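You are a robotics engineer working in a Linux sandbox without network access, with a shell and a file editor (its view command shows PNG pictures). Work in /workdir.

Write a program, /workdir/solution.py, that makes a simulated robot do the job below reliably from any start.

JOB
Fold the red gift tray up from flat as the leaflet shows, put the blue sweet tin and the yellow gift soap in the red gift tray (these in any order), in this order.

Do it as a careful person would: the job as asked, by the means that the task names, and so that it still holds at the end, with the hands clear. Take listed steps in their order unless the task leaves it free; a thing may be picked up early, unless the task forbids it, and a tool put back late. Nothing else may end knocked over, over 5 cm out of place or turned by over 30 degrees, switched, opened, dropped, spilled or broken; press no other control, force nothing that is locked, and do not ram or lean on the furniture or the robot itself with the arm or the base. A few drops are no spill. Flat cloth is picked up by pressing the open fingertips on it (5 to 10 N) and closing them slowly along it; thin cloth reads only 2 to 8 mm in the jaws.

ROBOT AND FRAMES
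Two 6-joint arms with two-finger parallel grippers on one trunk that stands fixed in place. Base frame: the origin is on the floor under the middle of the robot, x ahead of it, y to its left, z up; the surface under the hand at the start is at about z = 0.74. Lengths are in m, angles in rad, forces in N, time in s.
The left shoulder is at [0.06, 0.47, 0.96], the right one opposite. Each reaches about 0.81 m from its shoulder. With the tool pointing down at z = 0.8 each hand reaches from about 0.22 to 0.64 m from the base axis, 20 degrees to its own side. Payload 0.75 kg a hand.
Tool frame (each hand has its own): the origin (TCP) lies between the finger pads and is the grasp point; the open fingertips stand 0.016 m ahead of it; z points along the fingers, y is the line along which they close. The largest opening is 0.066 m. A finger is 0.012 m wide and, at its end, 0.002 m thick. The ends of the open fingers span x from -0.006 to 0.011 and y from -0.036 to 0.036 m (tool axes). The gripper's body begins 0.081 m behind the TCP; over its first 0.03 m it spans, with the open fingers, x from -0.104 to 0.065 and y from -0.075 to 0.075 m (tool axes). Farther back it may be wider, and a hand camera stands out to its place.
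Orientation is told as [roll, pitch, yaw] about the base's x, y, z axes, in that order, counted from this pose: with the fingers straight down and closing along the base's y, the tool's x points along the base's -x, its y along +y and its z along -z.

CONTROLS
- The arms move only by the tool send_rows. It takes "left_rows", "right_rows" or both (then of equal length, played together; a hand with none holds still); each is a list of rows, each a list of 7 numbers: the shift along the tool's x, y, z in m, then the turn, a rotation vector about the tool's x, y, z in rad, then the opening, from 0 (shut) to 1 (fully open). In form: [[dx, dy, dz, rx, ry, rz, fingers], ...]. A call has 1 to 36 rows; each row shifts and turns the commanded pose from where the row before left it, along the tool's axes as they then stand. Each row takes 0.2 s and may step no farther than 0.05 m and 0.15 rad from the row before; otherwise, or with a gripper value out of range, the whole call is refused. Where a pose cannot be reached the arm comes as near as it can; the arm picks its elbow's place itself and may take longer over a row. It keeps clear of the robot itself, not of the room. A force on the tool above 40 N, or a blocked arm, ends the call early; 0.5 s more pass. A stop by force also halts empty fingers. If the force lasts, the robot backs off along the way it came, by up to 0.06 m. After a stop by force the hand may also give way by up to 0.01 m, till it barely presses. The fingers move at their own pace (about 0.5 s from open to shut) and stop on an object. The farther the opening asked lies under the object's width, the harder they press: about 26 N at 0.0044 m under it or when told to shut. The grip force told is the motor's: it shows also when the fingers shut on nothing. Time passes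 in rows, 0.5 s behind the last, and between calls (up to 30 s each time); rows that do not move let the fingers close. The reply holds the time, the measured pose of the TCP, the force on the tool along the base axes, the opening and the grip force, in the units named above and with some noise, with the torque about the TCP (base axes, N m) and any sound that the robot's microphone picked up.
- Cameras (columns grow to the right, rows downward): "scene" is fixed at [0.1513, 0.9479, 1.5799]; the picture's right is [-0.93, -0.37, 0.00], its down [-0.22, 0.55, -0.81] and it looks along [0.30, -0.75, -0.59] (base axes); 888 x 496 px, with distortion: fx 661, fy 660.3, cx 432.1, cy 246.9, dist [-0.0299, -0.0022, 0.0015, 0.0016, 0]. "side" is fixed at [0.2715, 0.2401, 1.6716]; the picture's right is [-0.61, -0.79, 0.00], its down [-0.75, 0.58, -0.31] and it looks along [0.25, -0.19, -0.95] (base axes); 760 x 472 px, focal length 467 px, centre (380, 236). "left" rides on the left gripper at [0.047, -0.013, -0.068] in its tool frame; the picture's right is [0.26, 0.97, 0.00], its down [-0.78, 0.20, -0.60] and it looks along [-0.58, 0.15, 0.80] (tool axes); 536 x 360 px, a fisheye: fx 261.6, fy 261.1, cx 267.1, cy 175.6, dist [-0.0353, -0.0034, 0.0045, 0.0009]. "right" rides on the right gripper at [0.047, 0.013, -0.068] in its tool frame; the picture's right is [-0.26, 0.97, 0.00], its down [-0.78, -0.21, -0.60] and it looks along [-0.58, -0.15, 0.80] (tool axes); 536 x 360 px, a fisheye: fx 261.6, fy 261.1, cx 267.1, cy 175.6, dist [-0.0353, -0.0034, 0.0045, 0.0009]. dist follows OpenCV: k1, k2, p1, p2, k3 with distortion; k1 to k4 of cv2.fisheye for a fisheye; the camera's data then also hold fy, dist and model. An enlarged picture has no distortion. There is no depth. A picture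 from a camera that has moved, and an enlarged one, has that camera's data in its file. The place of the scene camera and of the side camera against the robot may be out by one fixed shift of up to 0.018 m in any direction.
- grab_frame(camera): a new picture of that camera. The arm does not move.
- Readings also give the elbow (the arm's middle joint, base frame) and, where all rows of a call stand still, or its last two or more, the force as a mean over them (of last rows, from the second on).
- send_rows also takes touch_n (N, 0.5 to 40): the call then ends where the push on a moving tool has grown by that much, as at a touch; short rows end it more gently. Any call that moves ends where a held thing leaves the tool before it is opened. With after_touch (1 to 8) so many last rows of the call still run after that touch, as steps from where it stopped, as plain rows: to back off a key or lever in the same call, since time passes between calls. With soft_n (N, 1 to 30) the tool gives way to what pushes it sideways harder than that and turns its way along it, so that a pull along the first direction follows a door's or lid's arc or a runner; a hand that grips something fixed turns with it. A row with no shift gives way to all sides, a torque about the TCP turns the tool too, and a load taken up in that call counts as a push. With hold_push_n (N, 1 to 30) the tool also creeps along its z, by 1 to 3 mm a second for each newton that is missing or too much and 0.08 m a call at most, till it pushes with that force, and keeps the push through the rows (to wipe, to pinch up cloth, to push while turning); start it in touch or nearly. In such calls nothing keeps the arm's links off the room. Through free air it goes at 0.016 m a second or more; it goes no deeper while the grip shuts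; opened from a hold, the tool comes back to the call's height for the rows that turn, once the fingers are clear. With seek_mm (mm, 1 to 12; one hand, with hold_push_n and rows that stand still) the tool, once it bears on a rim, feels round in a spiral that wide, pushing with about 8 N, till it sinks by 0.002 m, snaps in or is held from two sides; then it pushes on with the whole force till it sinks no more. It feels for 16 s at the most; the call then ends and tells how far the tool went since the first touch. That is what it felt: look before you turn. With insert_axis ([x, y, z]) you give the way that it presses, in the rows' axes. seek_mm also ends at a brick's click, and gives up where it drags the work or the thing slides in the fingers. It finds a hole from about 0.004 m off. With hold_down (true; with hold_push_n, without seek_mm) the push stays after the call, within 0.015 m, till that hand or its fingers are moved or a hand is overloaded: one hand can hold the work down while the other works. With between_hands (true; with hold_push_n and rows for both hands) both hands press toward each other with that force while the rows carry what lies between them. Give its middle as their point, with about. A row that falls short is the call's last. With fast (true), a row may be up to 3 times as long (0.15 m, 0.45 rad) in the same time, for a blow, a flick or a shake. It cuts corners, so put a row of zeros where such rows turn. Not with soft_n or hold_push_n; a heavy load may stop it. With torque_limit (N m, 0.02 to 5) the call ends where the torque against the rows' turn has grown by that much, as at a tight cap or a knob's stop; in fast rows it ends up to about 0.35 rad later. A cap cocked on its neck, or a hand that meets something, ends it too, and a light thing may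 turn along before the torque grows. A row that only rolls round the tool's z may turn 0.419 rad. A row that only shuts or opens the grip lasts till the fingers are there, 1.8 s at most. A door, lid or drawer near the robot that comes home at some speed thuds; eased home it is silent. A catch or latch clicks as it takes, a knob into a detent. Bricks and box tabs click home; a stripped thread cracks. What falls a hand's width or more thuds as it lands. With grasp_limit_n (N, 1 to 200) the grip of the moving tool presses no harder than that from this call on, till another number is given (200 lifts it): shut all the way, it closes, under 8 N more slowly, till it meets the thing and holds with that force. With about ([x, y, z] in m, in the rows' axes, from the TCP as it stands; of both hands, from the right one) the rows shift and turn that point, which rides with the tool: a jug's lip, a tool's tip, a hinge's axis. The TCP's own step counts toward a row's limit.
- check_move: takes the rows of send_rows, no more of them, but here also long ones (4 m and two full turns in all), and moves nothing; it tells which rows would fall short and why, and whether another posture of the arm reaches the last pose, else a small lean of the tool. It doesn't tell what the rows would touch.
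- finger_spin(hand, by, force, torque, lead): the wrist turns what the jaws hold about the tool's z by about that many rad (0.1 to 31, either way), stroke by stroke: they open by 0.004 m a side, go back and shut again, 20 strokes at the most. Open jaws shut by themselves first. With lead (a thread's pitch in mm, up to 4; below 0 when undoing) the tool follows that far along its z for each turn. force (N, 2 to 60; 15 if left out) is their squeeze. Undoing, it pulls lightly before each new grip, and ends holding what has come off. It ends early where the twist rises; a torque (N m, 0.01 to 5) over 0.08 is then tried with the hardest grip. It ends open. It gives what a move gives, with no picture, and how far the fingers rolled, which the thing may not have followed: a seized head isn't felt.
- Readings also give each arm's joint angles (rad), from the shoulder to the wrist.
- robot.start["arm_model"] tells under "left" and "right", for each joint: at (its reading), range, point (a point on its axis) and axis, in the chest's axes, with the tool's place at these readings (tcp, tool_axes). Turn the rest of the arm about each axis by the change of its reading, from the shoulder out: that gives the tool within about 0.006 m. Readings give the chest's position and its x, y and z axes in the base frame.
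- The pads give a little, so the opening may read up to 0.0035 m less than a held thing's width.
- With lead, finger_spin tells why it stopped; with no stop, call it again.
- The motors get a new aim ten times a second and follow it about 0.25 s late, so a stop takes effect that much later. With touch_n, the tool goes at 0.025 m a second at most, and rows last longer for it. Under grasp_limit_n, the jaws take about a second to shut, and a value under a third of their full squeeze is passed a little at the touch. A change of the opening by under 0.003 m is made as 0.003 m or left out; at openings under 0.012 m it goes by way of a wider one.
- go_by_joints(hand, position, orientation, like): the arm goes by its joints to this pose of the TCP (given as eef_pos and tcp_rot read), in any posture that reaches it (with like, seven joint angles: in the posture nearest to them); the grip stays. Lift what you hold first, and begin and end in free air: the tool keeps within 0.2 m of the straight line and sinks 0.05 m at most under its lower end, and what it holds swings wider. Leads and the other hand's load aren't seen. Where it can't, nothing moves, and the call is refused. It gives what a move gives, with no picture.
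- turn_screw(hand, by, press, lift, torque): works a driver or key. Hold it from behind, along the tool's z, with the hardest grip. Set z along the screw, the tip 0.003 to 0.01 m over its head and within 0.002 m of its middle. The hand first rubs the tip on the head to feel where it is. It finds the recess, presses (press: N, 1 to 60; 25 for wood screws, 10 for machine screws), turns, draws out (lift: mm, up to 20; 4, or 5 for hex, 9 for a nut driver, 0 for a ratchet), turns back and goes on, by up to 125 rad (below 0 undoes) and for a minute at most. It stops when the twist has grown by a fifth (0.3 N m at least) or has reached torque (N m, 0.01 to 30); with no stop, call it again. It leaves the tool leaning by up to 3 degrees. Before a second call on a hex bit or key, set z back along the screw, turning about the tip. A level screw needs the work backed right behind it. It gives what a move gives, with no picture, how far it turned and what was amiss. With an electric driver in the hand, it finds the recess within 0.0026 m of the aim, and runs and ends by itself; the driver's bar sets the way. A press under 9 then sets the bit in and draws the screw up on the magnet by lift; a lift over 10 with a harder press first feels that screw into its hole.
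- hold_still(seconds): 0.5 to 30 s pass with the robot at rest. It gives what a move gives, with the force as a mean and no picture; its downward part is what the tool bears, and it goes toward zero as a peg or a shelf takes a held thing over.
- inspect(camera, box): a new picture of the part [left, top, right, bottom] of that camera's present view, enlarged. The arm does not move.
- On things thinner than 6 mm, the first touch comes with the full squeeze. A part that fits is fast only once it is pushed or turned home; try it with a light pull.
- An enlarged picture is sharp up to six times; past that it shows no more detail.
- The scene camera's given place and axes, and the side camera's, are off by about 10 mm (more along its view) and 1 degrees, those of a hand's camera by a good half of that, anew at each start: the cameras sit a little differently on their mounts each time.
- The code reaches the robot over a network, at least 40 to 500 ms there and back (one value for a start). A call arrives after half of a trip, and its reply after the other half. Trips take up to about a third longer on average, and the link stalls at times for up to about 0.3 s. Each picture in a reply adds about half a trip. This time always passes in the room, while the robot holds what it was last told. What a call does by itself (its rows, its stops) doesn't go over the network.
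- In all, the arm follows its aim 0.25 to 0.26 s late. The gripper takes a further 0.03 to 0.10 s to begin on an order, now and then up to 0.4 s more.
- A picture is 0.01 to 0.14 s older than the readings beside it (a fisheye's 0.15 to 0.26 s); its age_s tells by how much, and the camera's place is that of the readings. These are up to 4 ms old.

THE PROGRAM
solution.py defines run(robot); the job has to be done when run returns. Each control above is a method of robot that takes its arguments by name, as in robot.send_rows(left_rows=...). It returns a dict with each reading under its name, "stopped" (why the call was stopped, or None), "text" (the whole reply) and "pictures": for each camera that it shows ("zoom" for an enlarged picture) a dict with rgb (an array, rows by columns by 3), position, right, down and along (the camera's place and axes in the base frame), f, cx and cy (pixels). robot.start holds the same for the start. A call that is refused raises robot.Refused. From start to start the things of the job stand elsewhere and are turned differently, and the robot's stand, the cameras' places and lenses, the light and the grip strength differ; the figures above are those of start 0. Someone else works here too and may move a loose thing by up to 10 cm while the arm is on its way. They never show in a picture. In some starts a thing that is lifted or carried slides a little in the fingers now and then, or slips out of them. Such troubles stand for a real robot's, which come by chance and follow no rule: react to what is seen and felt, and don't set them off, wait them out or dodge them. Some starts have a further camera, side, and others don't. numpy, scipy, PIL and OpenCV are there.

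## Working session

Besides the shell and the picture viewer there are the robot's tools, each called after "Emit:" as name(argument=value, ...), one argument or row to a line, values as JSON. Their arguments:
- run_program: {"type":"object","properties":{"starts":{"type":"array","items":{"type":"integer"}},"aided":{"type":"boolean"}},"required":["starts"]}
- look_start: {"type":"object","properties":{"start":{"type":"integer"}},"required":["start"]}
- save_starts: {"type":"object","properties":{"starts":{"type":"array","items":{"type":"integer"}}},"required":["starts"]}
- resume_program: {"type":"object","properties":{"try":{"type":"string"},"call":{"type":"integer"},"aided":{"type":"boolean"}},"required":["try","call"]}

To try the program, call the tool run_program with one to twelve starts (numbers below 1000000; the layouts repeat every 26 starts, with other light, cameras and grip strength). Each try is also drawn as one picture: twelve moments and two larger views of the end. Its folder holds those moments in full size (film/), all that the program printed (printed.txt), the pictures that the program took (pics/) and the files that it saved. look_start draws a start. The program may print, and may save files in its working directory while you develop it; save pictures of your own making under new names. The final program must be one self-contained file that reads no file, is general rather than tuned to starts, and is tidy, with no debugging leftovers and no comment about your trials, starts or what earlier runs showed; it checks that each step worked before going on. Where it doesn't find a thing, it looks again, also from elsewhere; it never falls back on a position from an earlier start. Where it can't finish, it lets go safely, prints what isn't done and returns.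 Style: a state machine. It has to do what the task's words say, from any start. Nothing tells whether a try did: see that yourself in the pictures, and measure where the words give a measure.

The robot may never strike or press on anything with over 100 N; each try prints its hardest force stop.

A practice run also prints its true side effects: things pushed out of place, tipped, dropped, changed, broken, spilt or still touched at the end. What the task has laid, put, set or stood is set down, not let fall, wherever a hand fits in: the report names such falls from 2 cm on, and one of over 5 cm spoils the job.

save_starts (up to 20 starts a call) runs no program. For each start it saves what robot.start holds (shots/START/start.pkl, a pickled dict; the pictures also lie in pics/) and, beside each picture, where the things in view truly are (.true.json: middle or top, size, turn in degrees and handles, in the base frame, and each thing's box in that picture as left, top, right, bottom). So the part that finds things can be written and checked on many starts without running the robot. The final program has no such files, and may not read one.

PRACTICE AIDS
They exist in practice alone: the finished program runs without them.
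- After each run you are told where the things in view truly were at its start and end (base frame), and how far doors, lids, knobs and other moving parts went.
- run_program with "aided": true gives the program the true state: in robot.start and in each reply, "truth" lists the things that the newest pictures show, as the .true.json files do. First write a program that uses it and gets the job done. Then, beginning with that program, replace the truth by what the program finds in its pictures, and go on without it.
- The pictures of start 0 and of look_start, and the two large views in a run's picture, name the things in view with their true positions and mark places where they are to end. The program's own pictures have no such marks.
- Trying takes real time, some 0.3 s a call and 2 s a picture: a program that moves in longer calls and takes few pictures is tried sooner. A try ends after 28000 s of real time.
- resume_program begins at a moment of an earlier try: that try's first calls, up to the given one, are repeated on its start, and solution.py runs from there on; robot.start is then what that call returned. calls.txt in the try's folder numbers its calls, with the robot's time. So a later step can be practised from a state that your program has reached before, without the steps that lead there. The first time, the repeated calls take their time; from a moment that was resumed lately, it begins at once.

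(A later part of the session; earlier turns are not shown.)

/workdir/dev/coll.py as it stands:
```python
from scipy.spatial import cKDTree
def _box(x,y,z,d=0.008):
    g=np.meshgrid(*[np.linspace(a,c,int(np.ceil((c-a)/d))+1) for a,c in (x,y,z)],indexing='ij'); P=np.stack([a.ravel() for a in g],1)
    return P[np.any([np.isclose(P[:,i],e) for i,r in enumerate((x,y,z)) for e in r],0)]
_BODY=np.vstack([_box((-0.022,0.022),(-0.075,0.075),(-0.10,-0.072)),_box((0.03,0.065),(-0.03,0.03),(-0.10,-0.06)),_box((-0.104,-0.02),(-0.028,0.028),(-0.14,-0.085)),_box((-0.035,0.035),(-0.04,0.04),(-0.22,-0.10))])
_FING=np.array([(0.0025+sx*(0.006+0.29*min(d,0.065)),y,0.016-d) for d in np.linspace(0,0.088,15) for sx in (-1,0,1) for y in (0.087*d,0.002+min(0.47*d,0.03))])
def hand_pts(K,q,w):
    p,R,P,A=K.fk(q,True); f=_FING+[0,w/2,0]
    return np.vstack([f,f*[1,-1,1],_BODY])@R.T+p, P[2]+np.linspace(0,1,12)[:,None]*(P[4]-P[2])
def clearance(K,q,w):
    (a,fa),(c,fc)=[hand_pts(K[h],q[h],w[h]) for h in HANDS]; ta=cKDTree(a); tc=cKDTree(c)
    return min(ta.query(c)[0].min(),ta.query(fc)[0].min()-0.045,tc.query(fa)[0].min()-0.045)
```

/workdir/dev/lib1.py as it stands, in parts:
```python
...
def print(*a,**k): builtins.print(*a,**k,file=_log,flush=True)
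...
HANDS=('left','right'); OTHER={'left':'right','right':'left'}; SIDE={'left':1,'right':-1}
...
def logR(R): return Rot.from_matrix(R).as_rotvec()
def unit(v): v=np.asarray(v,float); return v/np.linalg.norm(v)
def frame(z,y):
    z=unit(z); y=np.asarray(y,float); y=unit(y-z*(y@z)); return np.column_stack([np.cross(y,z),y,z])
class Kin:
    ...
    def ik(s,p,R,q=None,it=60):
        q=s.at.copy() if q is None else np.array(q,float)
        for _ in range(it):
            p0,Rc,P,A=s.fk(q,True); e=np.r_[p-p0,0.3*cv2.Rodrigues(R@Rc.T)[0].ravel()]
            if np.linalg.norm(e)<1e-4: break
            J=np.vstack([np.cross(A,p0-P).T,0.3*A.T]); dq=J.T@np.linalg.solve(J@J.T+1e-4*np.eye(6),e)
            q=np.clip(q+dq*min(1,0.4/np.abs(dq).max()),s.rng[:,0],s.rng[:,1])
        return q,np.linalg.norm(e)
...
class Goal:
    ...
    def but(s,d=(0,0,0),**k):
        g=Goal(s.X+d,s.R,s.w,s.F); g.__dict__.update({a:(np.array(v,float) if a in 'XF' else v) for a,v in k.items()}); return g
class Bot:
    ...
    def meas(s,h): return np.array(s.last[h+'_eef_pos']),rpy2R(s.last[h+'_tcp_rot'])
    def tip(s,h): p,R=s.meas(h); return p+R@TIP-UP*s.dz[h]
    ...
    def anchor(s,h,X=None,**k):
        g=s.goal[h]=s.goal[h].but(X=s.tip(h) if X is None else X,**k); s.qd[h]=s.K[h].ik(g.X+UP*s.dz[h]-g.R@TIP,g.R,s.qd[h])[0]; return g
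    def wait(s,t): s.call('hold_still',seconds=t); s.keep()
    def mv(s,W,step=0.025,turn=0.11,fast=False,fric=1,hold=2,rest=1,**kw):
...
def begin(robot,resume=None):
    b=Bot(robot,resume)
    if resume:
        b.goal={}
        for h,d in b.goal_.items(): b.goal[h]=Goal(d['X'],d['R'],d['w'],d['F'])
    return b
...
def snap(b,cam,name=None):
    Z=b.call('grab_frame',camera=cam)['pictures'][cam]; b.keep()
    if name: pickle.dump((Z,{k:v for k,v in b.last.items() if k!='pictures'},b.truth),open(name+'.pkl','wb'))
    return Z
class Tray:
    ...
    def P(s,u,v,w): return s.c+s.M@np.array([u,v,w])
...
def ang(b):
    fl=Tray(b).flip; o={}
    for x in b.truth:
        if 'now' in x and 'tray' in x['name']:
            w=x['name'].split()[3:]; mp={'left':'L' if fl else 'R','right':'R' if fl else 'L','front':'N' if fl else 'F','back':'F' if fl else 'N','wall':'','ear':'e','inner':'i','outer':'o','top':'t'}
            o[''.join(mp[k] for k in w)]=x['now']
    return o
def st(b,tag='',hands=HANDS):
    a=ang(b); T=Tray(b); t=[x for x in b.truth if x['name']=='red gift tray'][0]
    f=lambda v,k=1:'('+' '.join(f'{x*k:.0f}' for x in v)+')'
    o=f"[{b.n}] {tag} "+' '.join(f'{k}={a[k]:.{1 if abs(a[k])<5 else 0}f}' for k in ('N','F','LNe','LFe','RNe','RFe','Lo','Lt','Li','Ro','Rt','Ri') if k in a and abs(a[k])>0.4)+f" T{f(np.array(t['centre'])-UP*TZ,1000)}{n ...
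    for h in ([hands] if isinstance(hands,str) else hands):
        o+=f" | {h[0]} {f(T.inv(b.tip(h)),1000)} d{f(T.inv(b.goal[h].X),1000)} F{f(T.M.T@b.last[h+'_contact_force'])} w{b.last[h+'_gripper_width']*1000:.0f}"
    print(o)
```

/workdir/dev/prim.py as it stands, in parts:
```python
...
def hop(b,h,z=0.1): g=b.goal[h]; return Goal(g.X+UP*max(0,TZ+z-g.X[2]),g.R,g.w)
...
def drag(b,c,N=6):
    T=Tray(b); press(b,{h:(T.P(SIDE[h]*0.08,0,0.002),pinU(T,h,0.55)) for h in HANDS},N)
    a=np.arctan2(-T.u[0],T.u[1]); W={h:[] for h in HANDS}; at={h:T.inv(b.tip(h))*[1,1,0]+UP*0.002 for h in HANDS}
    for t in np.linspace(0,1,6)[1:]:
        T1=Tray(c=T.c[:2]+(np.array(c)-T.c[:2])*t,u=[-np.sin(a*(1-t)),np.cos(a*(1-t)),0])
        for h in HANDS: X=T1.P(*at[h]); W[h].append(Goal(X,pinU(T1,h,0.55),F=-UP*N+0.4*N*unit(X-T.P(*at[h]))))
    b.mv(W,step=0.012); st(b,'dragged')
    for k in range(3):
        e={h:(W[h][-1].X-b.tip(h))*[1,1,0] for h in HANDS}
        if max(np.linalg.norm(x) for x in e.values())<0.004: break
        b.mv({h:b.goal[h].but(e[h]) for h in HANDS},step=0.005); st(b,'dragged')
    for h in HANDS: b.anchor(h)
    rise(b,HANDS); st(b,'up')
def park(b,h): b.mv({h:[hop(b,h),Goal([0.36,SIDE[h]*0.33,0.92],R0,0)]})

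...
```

```bash
cd /workdir/dev; cat > e11.py <<'E'
def run(robot):
    b=begin(robot,('024_start4',51)); h='left'
    T=Tray(b); o=T.v; g=b.goal[h]; y=T.v; out=1
    fz=lambda k:b.tip(h)+k*out*b.meas(h)[1][:,1]*b.last[h+'_gripper_width']/2
    def show(tag): st(b,f'{tag} zo={1000*(fz(1)[2]-TZ):.1f} zi={1000*(fz(-1)[2]-TZ):.1f} g={b.last[h+"_gripper_force"]} tq={np.cross(o,UP)@b.last[h+"_torque"]:.2f}',h)
    Rl=lambda a:frame(-o*np.sin(a)-UP*np.cos(a),y)
    Xi=g.X-g.R[:,1]*OPEN/2
    for aa in np.arange(-0.1,-0.71,-0.05):
        G=Goal(Xi,Rl(aa),OPEN,g.F-UP*6,-out); G.w=0.0
        b.mv({h:G},turn=0.01,hold=0,rest=0,grasp_limit_n=6); show(f'rot{aa:.2f}')
        if ang(b)['F']<5: break
E
cat lib1.py coll.py prim.py e11.py > ../solution.py
```

```text
(no output)
```

Emit:
resume_program(
  try="024_start4",
  call=51,
  aided=true,
)

```text
start 4: the program ran to its end; ended at 131 s after 3 calls; force stops 0; side effects: gift tray is still touched; picture: runs/026_start4/film.png
truly, at the start (base frame, m): red gift tray middle [0.444, -0.026, 0.741], turned -85.0 degrees; blue sweet tin middle [0.352, 0.346, 0.76], turned 5.0 degrees; red gift tray inside top [0.448, -0.025, 0.742], turned -85.0 degrees; yellow gift soap middle [0.5, -0.3, 0.756], turned 172.0 degrees; red gift tray left inner wall middle [0.427, 0.162, 0.741], turned to 0.0 degrees (shut 90.0, open 0.0); red gift tray left wall top middle [0.429, 0.134, 0.741], turned to 0.0 degrees (shut 90.0, open 0.0); red gift tray left outer wall middle [0.432, 0.106, 0.741], turned to 0.0 degrees (shut 90.0, open 0.0); red gift tray left front ear middle [0.336, 0.1, 0.741], turned to 0.0 degrees (shut 90.0, open 0.0); red gift tray left back ear middle [0.527, 0.118, 0.741], turned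 to 0.0 degrees (shut 90.0, open 0.0); red gift tray right front ear middle [0.361, -0.169, 0.741], turned to 0.0 degrees (shut 90.0, open 0.0); red gift tray front wall middle [0.347, -0.034, 0.741], turned to 0.0 degrees (shut 90.0, open 0.0); red gift tray right outer wall middle [0.456, -0.157, 0.741], turned to 0.0 degrees (shut 90.0, open 0.0); red gift tray right wall top middle [0.459, -0.185, 0.741], turned to 0.0 degrees (shut 90.0, open 0.0); red gift tray right inner wall middle [0.462, -0.213, 0.741], turned to 0.0 degrees (shut 90.0, open 0.0); red gift tray back wall middle [0.541, -0.017, 0.741], turned to 0.0 degrees (shut 90.0, open 0.0); red gift tray right back ear middle [0.552, -0.151, 0.741], turned to 0.0 degrees (shut 90.0, open 0.0)
truly, at the end (base frame, m): red gift tray middle [0.369, 0.021, 0.741], turned -94.0 degrees; blue sweet tin middle [0.352, 0.346, 0.76], turned 5.0 degrees; red gift tray inside top [0.373, 0.021, 0.742], turned -94.0 degrees; yellow gift soap middle [0.5, -0.3, 0.756], turned 172.0 degrees; red gift tray left back ear middle [0.473, 0.149, 0.741], turned to 0.0 degrees (shut 90.0, open 0.0); red gift tray back wall middle [0.465, 0.014, 0.741], turned to 0.2 degrees (shut 90.0, open 0.0); red gift tray left outer wall middle [0.378, 0.153, 0.741], turned to 0.0 degrees (shut 90.0, open 0.0); red gift tray left wall top middle [0.38, 0.181, 0.741], turned to -0.0 degrees (shut 90.0, open 0.0); red gift tray left inner wall middle [0.382, 0.209, 0.741], turned to -0.0 degrees (shut 90.0, open 0.0); red gift tray left front ear middle [0.283, 0.163, 0.741], turned to 0.1 degrees (shut 90.0, open 0.0); red gift tray front wall middle [0.272, 0.028, 0.741], turned to 0.1 degrees (shut 90.0, open 0.0); red gift tray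 right back ear middle [0.454, -0.12, 0.741], turned to 0.0 degrees (shut 90.0, open 0.0); red gift tray right outer wall middle [0.359, -0.111, 0.741], turned to 0.1 degrees (shut 90.0, open 0.0); red gift tray right wall top middle [0.357, -0.139, 0.741], turned to 0.0 degrees (shut 90.0, open 0.0); red gift tray right inner wall middle [0.355, -0.167, 0.741], turned to 0.0 degrees (shut 90.0, open 0.0); red gift tray right front ear middle [0.264, -0.107, 0.741], turned to 0.1 degrees (shut 90.0, open 0.0)
truly, parts that move: red gift tray left inner wall turns from 90 (shut) to 0 (open) degrees: 0 at the start, 0 to 0 on the way, -0 at the end; red gift tray left wall top turns from 90 (shut) to 0 (open) degrees: 0 at the start, 0 to 0 on the way, -0 at the end; red gift tray left outer wall turns from 90 (shut) to 0 (open) degrees: 0 at the start, 0 to 0 on the way, 0 at the end; red gift tray left front ear turns from 90 (shut) to 0 (open) degrees: 0 at the start, 0 to 0.1 on the way, 0.1 at the end; red gift tray left back ear turns from 90 (shut) to 0 (open) degrees: 0 at the start, 0 to 0 on the way, 0 at the end; red gift tray right front ear turns from 90 (shut) to 0 (open) degrees: 0 at the start, 0 to 0.1 on the way, 0.1 at the end; red gift tray front wall turns from 90 (shut) to 0 (open) degrees: 0 at the start, 0 to 0.1 on the way, 0.1 at the end; red gift tray right outer wall turns from 90 (shut) to 0 (open) degrees: 0 at the start, 0 to 0.1 on the way, 0.1 at the end
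```

```bash
cd /workdir; cat $(ls -d runs/* | tail -1)/log.txt
```

```text
[52] rot-0.10 zo=7.0 zi=2.0 g=5.6 tq=-1.18 F=10 T(368 21 1)-4/0 | l (84 88 5) d(81 94 5) F(-7 16 34) w63
[53] rot-0.15 zo=9.6 zi=1.9 g=5.8 tq=-1.04 F=13 T(368 21 1)-4/0 | l (84 88 6) d(81 94 7) F(-7 18 28) w62
[54] rot-0.20 zo=7.2 zi=1.0 g=0.8 tq=-0.59  T(368 21 1)-4/0 | l (85 77 4) d(81 94 8) F(4 -1 32) w40
```

```bash
cd /workdir/dev; cat > e11.py <<'E'
def run(robot):
    b=begin(robot,('024_start4',51)); h='left'
    T=Tray(b); o=T.v; g=b.goal[h]; y=T.v; out=1
    fz=lambda k:b.tip(h)+k*out*b.meas(h)[1][:,1]*b.last[h+'_gripper_width']/2
    def show(tag): st(b,f'{tag} zo={1000*(fz(1)[2]-TZ):.1f} zi={1000*(fz(-1)[2]-TZ):.1f} g={b.last[h+"_gripper_force"]} tq={np.cross(o,UP)@b.last[h+"_torque"]:.2f} {ang(b)["F"]}',h)
    Rl=lambda a:frame(-o*np.sin(a)-UP*np.cos(a),y)
    Xi=g.X-g.R[:,1]*OPEN/2
    for k in range(4): b.wait(5); show('hold')
    snap(b,'left')
    G=Goal(Xi,Rl(0.1),OPEN,g.F*[0,0,1],-out)
    b.mv({h:g.but(w=OPEN)},grasp_limit_n=200); show('open')
    for k in range(3): b.wait(1); show('rest')
    b.mv({h:G},turn=0.03); show('down')
    b.goal[h]=b.goal[h].but(w=0.0)
    for aa in np.arange(0.1,-0.71,-0.05):
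        G=Goal(Xi,Rl(aa),OPEN,g.F*[0,0,1],-out); G.w=0.0
        b.mv({h:G},turn=0.02,hold=0,rest=0,grasp_limit_n=3); show(f'rot{aa:.2f}')
        if ang(b)['F']<3 and aa<-0.1: break
E
cat lib1.py coll.py prim.py e11.py > ../solution.py
```

```text
(no output)
```

Emit:
resume_program(
  try="024_start4",
  call=51,
  aided=true,
)

```text
start 4: the program ran to its end; ended at 167 s after 16 calls; force stops 1, the hardest at 40 N; side effects: gift tray back is still touched; picture: runs/027_start4/film.png
truly, at the start (base frame, m): red gift tray middle [0.444, -0.026, 0.741], turned -85.0 degrees; blue sweet tin middle [0.352, 0.346, 0.76], turned 5.0 degrees; red gift tray inside top [0.448, -0.025, 0.742], turned -85.0 degrees; yellow gift soap middle [0.5, -0.3, 0.756], turned 172.0 degrees; red gift tray left inner wall middle [0.427, 0.162, 0.741], turned to 0.0 degrees (shut 90.0, open 0.0); red gift tray left wall top middle [0.429, 0.134, 0.741], turned to 0.0 degrees (shut 90.0, open 0.0); red gift tray left outer wall middle [0.432, 0.106, 0.741], turned to 0.0 degrees (shut 90.0, open 0.0); red gift tray left front ear middle [0.336, 0.1, 0.741], turned to 0.0 degrees (shut 90.0, open 0.0); red gift tray left back ear middle [0.527, 0.118, 0.741], turned to 0.0 degrees (shut 90.0, open 0.0); red gift tray right front ear middle [0.361, -0.169, 0.741], turned to 0.0 degrees (shut 90.0, open 0.0); red gift tray front wall middle [0.347, -0.034, 0.741], turned to 0.0 degrees (shut 90.0, open 0.0); red gift tray right outer wall middle [0.456, -0.157, 0.741], turned to 0.0 degrees (shut 90.0, open 0.0); red gift tray right wall top middle [0.459, -0.185, 0.741], turned to 0.0 degrees (shut 90.0, open 0.0); red gift tray right inner wall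 middle [0.462, -0.213, 0.741], turned to 0.0 degrees (shut 90.0, open 0.0); red gift tray back wall middle [0.541, -0.017, 0.741], turned to 0.0 degrees (shut 90.0, open 0.0); red gift tray right back ear middle [0.552, -0.151, 0.741], turned to 0.0 degrees (shut 90.0, open 0.0)
truly, at the end (base frame, m): red gift tray middle [0.376, 0.02, 0.741], turned -95.0 degrees; blue sweet tin middle [0.352, 0.346, 0.76], turned 5.0 degrees; red gift tray inside top [0.38, 0.02, 0.742], turned -95.0 degrees; yellow gift soap middle [0.5, -0.3, 0.756], turned 172.0 degrees; red gift tray left back ear middle [0.482, 0.147, 0.741], turned to 0.1 degrees (shut 90.0, open 0.0); red gift tray back wall middle [0.472, 0.012, 0.741], turned to -0.0 degrees (shut 90.0, open 0.0); red gift tray left outer wall middle [0.386, 0.152, 0.741], turned to 0.0 degrees (shut 90.0, open 0.0); red gift tray left wall top middle [0.389, 0.18, 0.741], turned to -0.0 degrees (shut 90.0, open 0.0); red gift tray left inner wall middle [0.391, 0.208, 0.741], turned to -0.0 degrees (shut 90.0, open 0.0); red gift tray left front ear middle [0.291, 0.163, 0.741], turned to 0.1 degrees (shut 90.0, open 0.0); red gift tray front wall middle [0.279, 0.028, 0.741], turned to 0.1 degrees (shut 90.0, open 0.0); red gift tray right back ear middle [0.46, -0.122, 0.741], turned to 0.1 degrees (shut 90.0, open 0.0); red gift tray right outer wall middle [0.365, -0.111, 0.741], turned to 0.1 degrees (shut 90.0, open 0.0); red gift tray right wall top middle [0.362, -0.139, 0.741], turned to 0.0 degrees (shut 90.0, open 0.0); red gift tray right inner wall middle [0.36, -0.167, 0.741], turned to 0.0 degrees (shut 90.0, open 0.0); red gift tray right front ear middle [0.269, -0.106, 0.741], turned to 0.1 degrees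 (shut 90.0, open 0.0)
truly, parts that move: red gift tray left inner wall turns from 90 (shut) to 0 (open) degrees: 0 at the start, 0 to 0 on the way, -0 at the end; red gift tray left wall top turns from 90 (shut) to 0 (open) degrees: 0 at the start, 0 to 0 on the way, -0 at the end; red gift tray left outer wall turns from 90 (shut) to 0 (open) degrees: 0 at the start, 0 to 0 on the way, 0 at the end; red gift tray left front ear turns from 90 (shut) to 0 (open) degrees: 0 at the start, 0 to 0.1 on the way, 0.1 at the end; red gift tray left back ear turns from 90 (shut) to 0 (open) degrees: 0 at the start, 0 to 0.1 on the way, 0.1 at the end; red gift tray right front ear turns from 90 (shut) to 0 (open) degrees: 0 at the start, 0 to 0.1 on the way, 0.1 at the end; red gift tray front wall turns from 90 (shut) to 0 (open) degrees: 0 at the start, 0 to 0.1 on the way, 0.1 at the end; red gift tray right outer wall turns from 90 (shut) to 0 (open) degrees: 0 at the start, 0 to 0.1 on the way, 0.1 at the end
```

```bash
cd /workdir; cat $(ls -d runs/* | tail -1)/log.txt
```

```text
[52] hold zo=7.5 zi=2.3 g=1.9 tq=-0.83 10.2 F=10 T(368 21 1)-4/0 | l (84 88 5) d(81 94 5) F(-4 14 21) w63
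[53] hold zo=7.4 zi=2.2 g=2.7 tq=-0.70 10.2 F=10 T(368 21 1)-4/0 | l (84 88 5) d(81 94 5) F(-2 11 22) w63
[54] hold zo=7.4 zi=2.2 g=2.6 tq=-0.61 10.2 F=10 T(367 21 1)-4/0 | l (84 88 5) d(81 95 5) F(-1 9 21) w63
[55] hold zo=7.4 zi=2.2 g=2.4 tq=-0.59 10.1 F=10 T(367 21 1)-4/0 | l (84 88 5) d(81 95 5) F(-0 9 21) w63
[57] open zo=7.6 zi=2.2 g=0.0 tq=-0.44 0.0  T(366 21 1)-4/0 | l (84 89 5) d(81 96 5) F(6 1 23) w64
[58] rest zo=7.5 zi=2.1 g=0.1 tq=-0.41 0.0  T(366 21 1)-4/0 | l (84 89 5) d(81 96 5) F(5 1 25) w65
[59] rest zo=7.6 zi=2.2 g=0.1 tq=-0.41 0.0  T(366 21 1)-4/0 | l (83 89 5) d(81 96 5) F(5 2 24) w65
[60] rest zo=7.6 zi=2.3 g=0.1 tq=-0.43 0.0  T(366 21 1)-4/0 | l (83 89 5) d(81 96 5) F(4 3 25) w65
   EXTRA ['stopped in row 8 (left hand): the force on the tool passed its limit at 40 N (the readings are from after the stop); the commanded pose is now the measured one']
[61] down zo=-0.2 zi=5.1 g=0.1 tq=-0.02 0.0  T(367 21 1)-4/0 | l (81 90 2) d(81 90 2) F(-8 9 7) w65
[62] rot0.10 zo=-0.4 zi=3.2 g=0.1 tq=0.50 0.0  T(367 21 1)-4/0 | l (81 99 1) d(81 95 -2) F(7 -11 25) w44
[63] rot0.05 zo=1.3 zi=2.3 g=1.5 tq=-0.34 -0.0  T(367 21 1)-4/0 | l (81 97 2) d(81 95 -0) F(-8 11 19) w36
[64] rot0.00 zo=1.9 zi=1.8 g=2.5 tq=-0.21 -0.0  T(367 21 1)-4/0 | l (82 93 2) d(81 95 2) F(-0 -1 21) w26
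[65] rot-0.05 zo=1.9 zi=1.2 g=2.0 tq=-0.03 0.0  T(368 21 1)-4/0 | l (82 88 2) d(81 94 3) F(3 -6 20) w16
[66] rot-0.10 zo=1.4 zi=1.4 g=19.2 tq=0.15 -0.0  T(376 20 1)-5/0 | l (85 78 1) d(83 85 5) F(1 -4 14) w0
[67] rot-0.15 zo=0.6 zi=0.6 g=19.7 tq=-0.20 -0.0  T(376 20 1)-5/0 | l (85 78 1) d(83 84 7) F(-6 6 17) w0
```

```bash
cd /workdir/dev; cat > e11.py <<'E'
def run(robot):
    b=begin(robot,('024_start4',51)); h='left'
    T=Tray(b); o=T.v; g=b.goal[h]; y=T.v; out=1
    fz=lambda k:b.tip(h)+k*out*b.meas(h)[1][:,1]*b.last[h+'_gripper_width']/2
    def show(tag): st(b,f'{tag} zo={1000*(fz(1)[2]-TZ):.1f} zi={1000*(fz(-1)[2]-TZ):.1f} g={b.last[h+"_gripper_force"]} w={b.last[h+"_gripper_width"]} tq={np.cross(o,UP)@b.last[h+"_torque"]:.2f} {ang(b)["F"]}',h)
    Rl=lambda a:frame(-o*np.sin(a)-UP*np.cos(a),y)
    Xi=g.X-g.R[:,1]*OPEN/2
    for aa in np.arange(-0.1,-0.71,-0.025):
        G=Goal(Xi,Rl(aa),OPEN,-UP*14,-out); G.w=0.0
        b.mv({h:G},turn=0.01,hold=0,rest=0,grasp_limit_n=2.5); show(f'rot{aa:.2f}')
        if ang(b)['F']<3 or ang(b)['F']>35: break
E
cat lib1.py coll.py prim.py e11.py > ../solution.py
```

```text
(no output)
```

Emit:
resume_program(
  try="024_start4",
  call=51,
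  aided=true,
)

```text
start 4: the program ran to its end; ended at 127 s after 1 calls; force stops 0; side effects: gift tray is still touched; picture: runs/028_start4/film.png
truly, at the start (base frame, m): red gift tray middle [0.444, -0.026, 0.741], turned -85.0 degrees; blue sweet tin middle [0.352, 0.346, 0.76], turned 5.0 degrees; red gift tray inside top [0.448, -0.025, 0.742], turned -85.0 degrees; yellow gift soap middle [0.5, -0.3, 0.756], turned 172.0 degrees; red gift tray left inner wall middle [0.427, 0.162, 0.741], turned to 0.0 degrees (shut 90.0, open 0.0); red gift tray left wall top middle [0.429, 0.134, 0.741], turned to 0.0 degrees (shut 90.0, open 0.0); red gift tray left outer wall middle [0.432, 0.106, 0.741], turned to 0.0 degrees (shut 90.0, open 0.0); red gift tray left front ear middle [0.336, 0.1, 0.741], turned to 0.0 degrees (shut 90.0, open 0.0); red gift tray left back ear middle [0.527, 0.118, 0.741], turned to 0.0 degrees (shut 90.0, open 0.0); red gift tray right front ear middle [0.361, -0.169, 0.741], turned to 0.0 degrees (shut 90.0, open 0.0); red gift tray front wall middle [0.347, -0.034, 0.741], turned to 0.0 degrees (shut 90.0, open 0.0); red gift tray right outer wall middle [0.456, -0.157, 0.741], turned to 0.0 degrees (shut 90.0, open 0.0); red gift tray right wall top middle [0.459, -0.185, 0.741], turned to 0.0 degrees (shut 90.0, open 0.0); red gift tray right inner wall middle [0.462, -0.213, 0.741], turned to 0.0 degrees (shut 90.0, open 0.0); red gift tray back wall middle [0.541, -0.017, 0.741], turned to 0.0 degrees (shut 90.0, open 0.0); red gift tray right back ear middle [0.552, -0.151, 0.741], turned to 0.0 degrees (shut 90.0, open 0.0)
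truly, at the end (base frame, m): red gift tray middle [0.368, 0.021, 0.741], turned -94.0 degrees; blue sweet tin middle [0.352, 0.346, 0.76], turned 5.0 degrees; red gift tray inside top [0.372, 0.021, 0.742], turned -94.0 degrees; yellow gift soap middle [0.5, -0.3, 0.756], turned 172.0 degrees; red gift tray left back ear middle [0.473, 0.149, 0.741], turned to 0.0 degrees (shut 90.0, open 0.0); red gift tray back wall middle [0.465, 0.014, 0.741], turned to -0.0 degrees (shut 90.0, open 0.0); red gift tray left outer wall middle [0.378, 0.153, 0.741], turned to 0.0 degrees (shut 90.0, open 0.0); red gift tray left wall top middle [0.38, 0.181, 0.741], turned to -0.0 degrees (shut 90.0, open 0.0); red gift tray left inner wall middle [0.382, 0.209, 0.741], turned to -0.0 degrees (shut 90.0, open 0.0); red gift tray left front ear middle [0.283, 0.163, 0.741], turned to 0.1 degrees (shut 90.0, open 0.0); red gift tray front wall middle [0.272, 0.028, 0.741], turned to 0.1 degrees (shut 90.0, open 0.0); red gift tray right back ear middle [0.454, -0.12, 0.741], turned to 0.0 degrees (shut 90.0, open 0.0); red gift tray right outer wall middle [0.359, -0.11, 0.741], turned to 0.1 degrees (shut 90.0, open 0.0); red gift tray right inner wall middle [0.355, -0.166, 0.741], turned to 0.0 degrees (shut 90.0, open 0.0); red gift tray right wall top middle [0.357, -0.139, 0.741], turned to 0.0 degrees (shut 90.0, open 0.0); red gift tray right front ear middle [0.264, -0.107, 0.741], turned to 0.1 degrees (shut 90.0, open 0.0)
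truly, parts that move: red gift tray left inner wall turns from 90 (shut) to 0 (open) degrees: 0 at the start, 0 to 0 on the way, -0 at the end; red gift tray left wall top turns from 90 (shut) to 0 (open) degrees: 0 at the start, 0 to 0 on the way, -0 at the end; red gift tray left outer wall turns from 90 (shut) to 0 (open) degrees: 0 at the start, 0 to 0 on the way, 0 at the end; red gift tray left front ear turns from 90 (shut) to 0 (open) degrees: 0 at the start, 0 to 0.1 on the way, 0.1 at the end; red gift tray left back ear turns from 90 (shut) to 0 (open) degrees: 0 at the start, 0 to 0 on the way, 0 at the end; red gift tray right front ear turns from 90 (shut) to 0 (open) degrees: 0 at the start, 0 to 0.1 on the way, 0.1 at the end; red gift tray front wall turns from 90 (shut) to 0 (open) degrees: 0 at the start, 0 to 0.1 on the way, 0.1 at the end; red gift tray right outer wall turns from 90 (shut) to 0 (open) degrees: 0 at the start, 0 to 0.1 on the way, 0.1 at the end
```

```bash
cd /workdir; cat $(ls -d runs/* | tail -1)/log.txt
```

```text
[52] rot-0.10 zo=7.4 zi=2.3 g=2.0 w=0.0624 tq=-0.96 -0.0  T(368 21 1)-4/0 | l (84 88 5) d(81 94 5) F(-2 1 21) w62
```

```bash
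cd /workdir/dev; python - <<'E'
s=open('e11.py').read()
s=s.replace("np.arange(-0.1,-0.71,-0.025)","np.arange(-0.125,-0.71,-0.025)").replace("G=Goal(Xi,Rl(aa),OPEN,-UP*14,-out)","G=Goal(Xi+o*(aa+0.1)*0.08,Rl(aa),OPEN,g.F,-out)").replace("grasp_limit_n=2.5","grasp_limit_n=3")
open('e11.py','w').write(s)
E
cat lib1.py coll.py prim.py e11.py > ../solution.py
```

```text
(no output)
```

Emit:
resume_program(
  try="024_start4",
  call=51,
  aided=true,
)

```text
start 4: the program ran to its end; ended at 128 s after 1 calls; force stops 0; side effects: gift tray is still touched; picture: runs/029_start4/film.png
truly, at the start (base frame, m): red gift tray middle [0.444, -0.026, 0.741], turned -85.0 degrees; blue sweet tin middle [0.352, 0.346, 0.76], turned 5.0 degrees; red gift tray inside top [0.448, -0.025, 0.742], turned -85.0 degrees; yellow gift soap middle [0.5, -0.3, 0.756], turned 172.0 degrees; red gift tray left inner wall middle [0.427, 0.162, 0.741], turned to 0.0 degrees (shut 90.0, open 0.0); red gift tray left wall top middle [0.429, 0.134, 0.741], turned to 0.0 degrees (shut 90.0, open 0.0); red gift tray left outer wall middle [0.432, 0.106, 0.741], turned to 0.0 degrees (shut 90.0, open 0.0); red gift tray left front ear middle [0.336, 0.1, 0.741], turned to 0.0 degrees (shut 90.0, open 0.0); red gift tray left back ear middle [0.527, 0.118, 0.741], turned to 0.0 degrees (shut 90.0, open 0.0); red gift tray right front ear middle [0.361, -0.169, 0.741], turned to 0.0 degrees (shut 90.0, open 0.0); red gift tray front wall middle [0.347, -0.034, 0.741], turned to 0.0 degrees (shut 90.0, open 0.0); red gift tray right outer wall middle [0.456, -0.157, 0.741], turned to 0.0 degrees (shut 90.0, open 0.0); red gift tray right wall top middle [0.459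, -0.185, 0.741], turned to 0.0 degrees (shut 90.0, open 0.0); red gift tray right inner wall middle [0.462, -0.213, 0.741], turned to 0.0 degrees (shut 90.0, open 0.0); red gift tray back wall middle [0.541, -0.017, 0.741], turned to 0.0 degrees (shut 90.0, open 0.0); red gift tray right back ear middle [0.552, -0.151, 0.741], turned to 0.0 degrees (shut 90.0, open 0.0)
truly, at the end (base frame, m): red gift tray middle [0.368, 0.021, 0.741], turned -94.0 degrees; blue sweet tin middle [0.352, 0.346, 0.76], turned 5.0 degrees; red gift tray inside top [0.372, 0.021, 0.742], turned -94.0 degrees; yellow gift soap middle [0.5, -0.3, 0.756], turned 172.0 degrees; red gift tray left back ear middle [0.473, 0.149, 0.741], turned to 0.0 degrees (shut 90.0, open 0.0); red gift tray back wall middle [0.465, 0.014, 0.741], turned to 0.0 degrees (shut 90.0, open 0.0); red gift tray left outer wall middle [0.377, 0.153, 0.741], turned to 0.0 degrees (shut 90.0, open 0.0); red gift tray left wall top middle [0.379, 0.181, 0.741], turned to -0.0 degrees (shut 90.0, open 0.0); red gift tray left inner wall middle [0.381, 0.209, 0.741], turned to -0.0 degrees (shut 90.0, open 0.0); red gift tray left front ear middle [0.282, 0.162, 0.741], turned to 0.1 degrees (shut 90.0, open 0.0); red gift tray front wall middle [0.271, 0.028, 0.741], turned to 0.1 degrees (shut 90.0, open 0.0); red gift tray right back ear middle [0.454, -0.121, 0.741], turned to 0.0 degrees (shut 90.0, open 0.0); red gift tray right outer wall middle [0.358, -0.111, 0.741], turned to 0.2 degrees (shut 90.0, open 0.0); red gift tray right wall top middle [0.356, -0.139, 0.741], turned to 0.0 degrees (shut 90.0, open 0.0); red gift tray right inner wall middle [0.354, -0.167, 0.741], turned to 0.0 degrees (shut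 90.0, open 0.0); red gift tray right front ear middle [0.263, -0.107, 0.741], turned to 0.0 degrees (shut 90.0, open 0.0)
truly, parts that move: red gift tray left inner wall turns from 90 (shut) to 0 (open) degrees: 0 at the start, 0 to 0 on the way, -0 at the end; red gift tray left wall top turns from 90 (shut) to 0 (open) degrees: 0 at the start, 0 to 0 on the way, -0 at the end; red gift tray left outer wall turns from 90 (shut) to 0 (open) degrees: 0 at the start, 0 to 0 on the way, 0 at the end; red gift tray left front ear turns from 90 (shut) to 0 (open) degrees: 0 at the start, 0 to 0.1 on the way, 0.1 at the end; red gift tray left back ear turns from 90 (shut) to 0 (open) degrees: 0 at the start, 0 to 0 on the way, 0 at the end; red gift tray right front ear turns from 90 (shut) to 0 (open) degrees: 0 at the start, 0 to 0.1 on the way, 0 at the end; red gift tray front wall turns from 90 (shut) to 0 (open) degrees: 0 at the start, 0 to 0.1 on the way, 0.1 at the end; red gift tray right outer wall turns from 90 (shut) to 0 (open) degrees: 0 at the start, 0 to 0.2 on the way, 0.2 at the end
```

```bash
cd /workdir; cat $(ls -d runs/* | tail -1)/log.txt
```

```text
[52] rot-0.12 zo=5.6 zi=1.5 g=0.1 w=0.0449 tq=-0.42 0.0  T(368 21 1)-4/0 | l (84 79 4) d(81 92 6) F(3 1 23) w45
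```

```bash
cd /workdir/dev; cat > e12.py <<'E'
def spinch(b,h,E,o,y,keys,Fd=15,grip=3,rate=0.08,top=0.5,fric=0,da=0.05):
    out=np.sign(y@o); Rl=lambda a:frame(-o*np.sin(a)-UP*np.cos(a),y)
    fz=lambda k:b.tip(h)+k*out*b.meas(h)[1][:,1]*b.last[h+'_gripper_width']/2
    A=E+o*0.010
    b.mv({h:[hop(b,h,0.07),Goal(A+UP*0.07,Rl(0.14),OPEN,finger=out),Goal(A+UP*0.02,Rl(0.14),OPEN,finger=out)]},grasp_limit_n=200)
    b.mv({h:Goal(A,Rl(0.14),OPEN,-UP*8,out)},step=0.005)
    b.dz[h]+=fz(1)[2]-A[2]; b.anchor(h)
    b.mv({h:[Goal(A,Rl(0.14),OPEN,-UP*4,out),Goal(E-o*0.002,Rl(0.14),OPEN,-UP*4-o*3,out)]},step=0.004)
    g=b.anchor(h); X=fz(1); X[2]=TZ; F=-UP*Fd-o*0.4*Fd
    b.mv({h:[g.but(F=-UP*Fd),g.but(F=F)]},fric=fric)
    def at(a):
        Xs=X-o*(0.14-a)*rate
        G=Goal(Xs,Rl(a),OPEN,F,out) if a>0.024 else Goal(Xs-o*OPEN+UP*0.0016,Rl(a),OPEN,F,-out)
        G.w=0.05; return G
    b.goal[h]=b.goal[h].but(w=0.05); L=[]; c0=Tray(b).c; mx=0
    for aa in np.arange(0.1,-top-0.01,-da):
        b.mv({h:at(aa)},turn=0.01,grasp_limit_n=grip,hold=0,rest=0,fric=fric); a=sum(ang(b)[k] for k in keys); mx=max(mx,a)
        L.append(f'{aa:.2f}:{a:.0f}/w{b.last[h+"_gripper_width"]*1000:.0f}/s{(c0-Tray(b).c)@o*1000:.0f}/z{1000*(fz(1)[2]-TZ):.0f},{1000*(fz(-1)[2]-TZ):.0f}')
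        if aa<-0.12 and a<1: break
    print(f'[{b.n}]',keys,Fd,grip,rate,fric,' '.join(L))
    g=b.anchor(h); b.mv({h:[g.but(w=OPEN,F=-UP*Fd),g.but(w=OPEN,F=(0,0,0)),g.but(UP*0.06,w=OPEN,F=(0,0,0))]},grasp_limit_n=200); st(b,'off',[])
    return mx
def run(robot):
    b=begin(robot); h='left'
    drag(b,(0.41,0.02)); park(b,'right')
    V=[(15,3,0.08,0),(22,4,0.12,0),(10,2,0.08,0)]
    for v in V:
        T=Tray(b)
        if spinch(b,h,T.P(0.08,-0.123,0),-T.v,T.v,['N'],*v,top=0.35)>16: break
        if Tray(b).c[0]>0.42: drag(b,(0.41,0.02)); park(b,'right')
    for v in V:
        drag(b,(0.39,0.02)); park(b,'right')
        T=Tray(b)
        if spinch(b,h,T.P(0.08,0.123,0),T.v,T.v,['F'],*v)>16: break
    for h in HANDS:
      for v in V:
        drag(b,(0.39,0.0)); park(b,OTHER[h]); T=Tray(b); s=SIDE[h]; k=h[0].upper()
        if spinch(b,h,T.P(s*0.2135,0,0),s*T.u,T.u,[k+'t',k+'i'],*v)>25: break
E
cat lib1.py coll.py prim.py e12.py > ../solution.py; sed -i "s/st(b,'dragged')/0/g; s/st(b,'up')/st(b,'dragged',[])/" prim.py; cat lib1.py coll.py prim.py e12.py > ../solution.py
```

```text
(no output)
```

Emit:
run_program(
  starts=[4],
  aided=true,
)

```text
start 4: the program crashed; ended at 17 s after 6 calls; force stops 0; side effects: none; picture: runs/030_start4/film.png
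truly, at the start (base frame, m): red gift tray middle [0.444, -0.026, 0.741], turned -85.0 degrees; blue sweet tin middle [0.352, 0.346, 0.76], turned 5.0 degrees; red gift tray inside top [0.448, -0.025, 0.742], turned -85.0 degrees; yellow gift soap middle [0.5, -0.3, 0.756], turned 172.0 degrees; red gift tray left inner wall middle [0.427, 0.162, 0.741], turned to 0.0 degrees (shut 90.0, open 0.0); red gift tray left wall top middle [0.429, 0.134, 0.741], turned to 0.0 degrees (shut 90.0, open 0.0); red gift tray left outer wall middle [0.432, 0.106, 0.741], turned to 0.0 degrees (shut 90.0, open 0.0); red gift tray left front ear middle [0.336, 0.1, 0.741], turned to 0.0 degrees (shut 90.0, open 0.0); red gift tray left back ear middle [0.527, 0.118, 0.741], turned to 0.0 degrees (shut 90.0, open 0.0); red gift tray right front ear middle [0.361, -0.169, 0.741], turned to 0.0 degrees (shut 90.0, open 0.0); red gift tray front wall middle [0.347, -0.034, 0.741], turned to 0.0 degrees (shut 90.0, open 0.0); red gift tray right outer wall middle [0.456, -0.157, 0.741], turned to 0.0 degrees (shut 90.0, open 0.0); red gift tray right wall top middle [0.459, -0.185, 0.741], turned to 0.0 degrees (shut 90.0, open 0.0); red gift tray right inner wall middle [0.462, -0.213, 0.741], turned to 0.0 degrees (shut 90.0, open 0.0); red gift tray back wall middle [0.541, -0.017, 0.741], turned to 0.0 degrees (shut 90.0, open 0.0); red gift tray right back ear middle [0.552, -0.151, 0.741], turned to 0.0 degrees (shut 90.0, open 0.0)
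truly, at the end (base frame, m): red gift tray middle [0.413, 0.018, 0.741], turned -87.0 degrees; blue sweet tin middle [0.352, 0.346, 0.76], turned 5.0 degrees; red gift tray inside top [0.417, 0.018, 0.742], turned -87.0 degrees; yellow gift soap middle [0.5, -0.3, 0.756], turned 172.0 degrees; red gift tray left outer wall middle [0.407, 0.15, 0.741], turned to 0.2 degrees (shut 90.0, open 0.0); red gift tray left wall top middle [0.406, 0.178, 0.741], turned to 0.0 degrees (shut 90.0, open 0.0); red gift tray left inner wall middle [0.404, 0.206, 0.741], turned to -0.0 degrees (shut 90.0, open 0.0); red gift tray left back ear middle [0.502, 0.157, 0.741], turned to 0.1 degrees (shut 90.0, open 0.0); red gift tray left front ear middle [0.311, 0.149, 0.741], turned to 0.1 degrees (shut 90.0, open 0.0); red gift tray back wall middle [0.51, 0.023, 0.741], turned to 0.1 degrees (shut 90.0, open 0.0); red gift tray front wall middle [0.316, 0.014, 0.741], turned to 0.1 degrees (shut 90.0, open 0.0); red gift tray right outer wall middle [0.419, -0.114, 0.741], turned to 0.0 degrees (shut 90.0, open 0.0); red gift tray right inner wall middle [0.421, -0.17, 0.741], turned to -0.0 degrees (shut 90.0, open 0.0); red gift tray right back ear middle [0.515, -0.113, 0.741], turned to 0.0 degrees (shut 90.0, open 0.0); red gift tray right front ear middle [0.324, -0.121, 0.741], turned to 0.0 degrees (shut 90.0, open 0.0); red gift tray right wall top middle [0.42, -0.142, 0.741], turned to -0.0 degrees (shut 90.0, open 0.0)
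truly, parts that move: red gift tray left inner wall turns from 90 (shut) to 0 (open) degrees: 0 at the start, 0 to 0 on the way, -0 at the end; red gift tray left wall top turns from 90 (shut) to 0 (open) degrees: 0 at the start, 0 to 0 on the way, 0 at the end; red gift tray left outer wall turns from 90 (shut) to 0 (open) degrees: 0 at the start, 0 to 0.2 on the way, 0.2 at the end; red gift tray left front ear turns from 90 (shut) to 0 (open) degrees: 0 at the start, 0 to 0.1 on the way, 0.1 at the end; red gift tray left back ear turns from 90 (shut) to 0 (open) degrees: 0 at the start, 0 to 0.1 on the way, 0.1 at the end; red gift tray right front ear turns from 90 (shut) to 0 (open) degrees: 0 at the start, 0 to 0 on the way, 0 at the end; red gift tray front wall turns from 90 (shut) to 0 (open) degrees: 0 at the start, 0 to 0.1 on the way, 0.1 at the end; red gift tray right outer wall turns from 90 (shut) to 0 (open) degrees: 0 at the start, 0 to 0 on the way, 0 at the end
Traceback (most recent call last):
  File "solution.py", line 249, in run
    if spinch(b,h,T.P(0.08,-0.123,0),-T.v,T.v,['N'],*v,top=0.35)>16: break
       ~~~~~~^^^^^^^^^^^^^^^^^^^^^^^^^^^^^^^^^^^^^^^^^^^^^^^^^^^
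TypeError: spinch() got multiple values for argument 'top'
```

```bash
cd /workdir; cat $(ls -d runs/* | tail -1)/log.txt
```

```text
[5] dragged  T(413 18 1)3/0
```

```bash
cd /workdir/dev; sed -i 's/rate=0.08,top=0.5,fric=0,da=0.05/rate=0.08,fric=0,top=0.5,da=0.05/' e12.py; cat lib1.py coll.py prim.py e12.py > ../solution.py
cat > mock.py <<'E'
"""kinematic stand-in: catches code errors and IK failures. usage: mock.py RUNFOLDER"""
import sys,os,pickle,runpy,copy,numpy as np
os.makedirs('/tmp/mock',exist_ok=True); os.chdir('/tmp/mock')
M=runpy.run_path('/workdir/solution.py')
class Robot:
    class Refused(Exception): pass
    def __init__(s):
        s.start=pickle.load(open('/workdir/runs/'+(sys.argv[1] if len(sys.argv)>1 else '024_start4')+'/start.pkl','rb')); s.r=dict(s.start); s.r['text']=''; s.r['stopped']=None
        s.K={h:M['Kin'](s.start,h) for h in M['HANDS']}; s.n=0
    def send_rows(s,**k):
        s.r=dict(s.r); s.n+=1
        for h in M['HANDS']:
            if h+'_rows' not in k: continue
            p=np.array(s.r[h+'_eef_pos']); R=M['rpy2R'](s.r[h+'_tcp_rot']); q=np.array(s.r[h+'_joint angles'])[[0,1,3,4,5,6]]
            assert len(k[h+'_rows'])<=36
            for r in k[h+'_rows']:
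                p=p+R@r[:3]; R=R@M['rv'](r[3:6]); q,e=s.K[h].ik(p,R,q)
                if e>2e-3: print('mock: row short',s.n,h,p,e)
            s.r[h+'_eef_pos']=list(p); s.r[h+'_tcp_rot']=list(M['R2rpy'](R)); s.r[h+'_joint angles']=list(np.insert(q,2,0)); s.r[h+'_gripper_width']=r[6]*0.066
        return s.r
    def hold_still(s,**k): return s.r
    def grab_frame(s,camera): return s.r
    def inspect(s,camera,box): r=dict(s.r); r['pictures']={'zoom':s.r['pictures'][camera]}; return r
M['run'](Robot()); print(open('log.txt').read()[-600:])
E
python mock.py 2>&1 | tail -8 | cut -c1-250
```

```text
       ~~~~~~^^^^^^^^^^^^^^^^^^^^^^^^^^^^^^^^^^^^^^^^
  File "/workdir/solution.py", line 225, in spinch
    b.mv({h:[hop(b,h,0.07),Goal(A+UP*0.07,Rl(0.14),OPEN,finger=out),Goal(A+UP*0.02,Rl(0.14),OPEN,finger=out)]},grasp_limit_n=200)
    ~~~~^^^^^^^^^^^^^^^^^^^^^^^^^^^^^^^^^^^^^^^^^^^^^^^^^^^^^^^^^^^^^^^^^^^^^^^^^^^^^^^^^^^^^^^^^^^^^^^^^^^^^^^^^^^^^^^^^^^^^^^^^
  File "/workdir/solution.py", line 98, in mv
    if e>1e-3: raise RuntimeError(f'IK FAIL {h} {X} {q} {e}')
               ^^^^^^^^^^^^^^^^^^^^^^^^^^^^^^^^^^^^^^^^^^^^^^
RuntimeError: IK FAIL left [0.5042 0.0726 0.7578] [ 0.6575  1.2217  0.2537  0.2065  1.6191 -0.512 ] 0.07517139871087371
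```

```bash
cd /workdir/dev; python - <<'E'
s=open('mock.py').read()
s=s.replace("M['run'](Robot())","""G=M['run'].__globals__; d0=G.get('drag')
def drag(b,c,*a,**k):
    d0(b,c,*a,**k)
    for t in b.truth:
        if t['name']=='red gift tray': t['centre']=[*c[:2],0.741]; t['yaw']=-90+np.degrees(c[2] if len(c)>2 else 0)
G['drag']=drag
M['run'](Robot())""")
open('mock.py','w').write(s)
E
python mock.py 2>&1 | tail -4 | cut -c1-250
```

```text
  File "/workdir/solution.py", line 98, in mv
    if e>1e-3: raise RuntimeError(f'IK FAIL {h} {X} {q} {e}')
               ^^^^^^^^^^^^^^^^^^^^^^^^^^^^^^^^^^^^^^^^^^^^^^
RuntimeError: IK FAIL left [0.4903 0.1    0.7136] [ 0.6802  1.2217  0.6074  0.0884  1.4179 -0.9096] 0.003231694323106346
```

```bash
cd /workdir/dev; python - <<'E'
s=open('mock.py').read()
s=s.replace("p=np.array(s.r[h+'_eef_pos']); R=","p=np.array(s.r[h+'_eef_pos'])-[0,0,s.up.get(h,0)]; R=").replace("s.n=0\n","s.n=0; s.up={}\n")
s=s.replace("            s.r[h+'_eef_pos']=list(p);","            s.up[h]=max(0,0.74-min((p+R@[0.0025,y*r[6]*0.033,0.016])[2] for y in (1,-1))); p=p+[0,0,s.up[h]]\n            s.r[h+'_eef_pos']=list(p);")
open('mock.py','w').write(s)
E
python mock.py 2>&1 | tail -4 | cut -c1-250
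```

```text
               ~~~~~~^^^^^^^^^^^^^^^^^^^^^^^^
    raise LinAlgError("SVD did not converge")
numpy.linalg.LinAlgError: SVD did not converge
```

```bash
cd /workdir/dev; sed -i 's|def unit(v): v=np.asarray(v,float); return v/np.linalg.norm(v)|def unit(v): v=np.asarray(v,float); return v/max(np.linalg.norm(v),1e-9)|' lib1.py; cat lib1.py coll.py prim.py e12.py > ../solution.py; python mock.py 2>&1 | tail -3 | cut -c1-150
```

```text
   EXTRA ['']
[202] off  T(390 0 1)0/0
```

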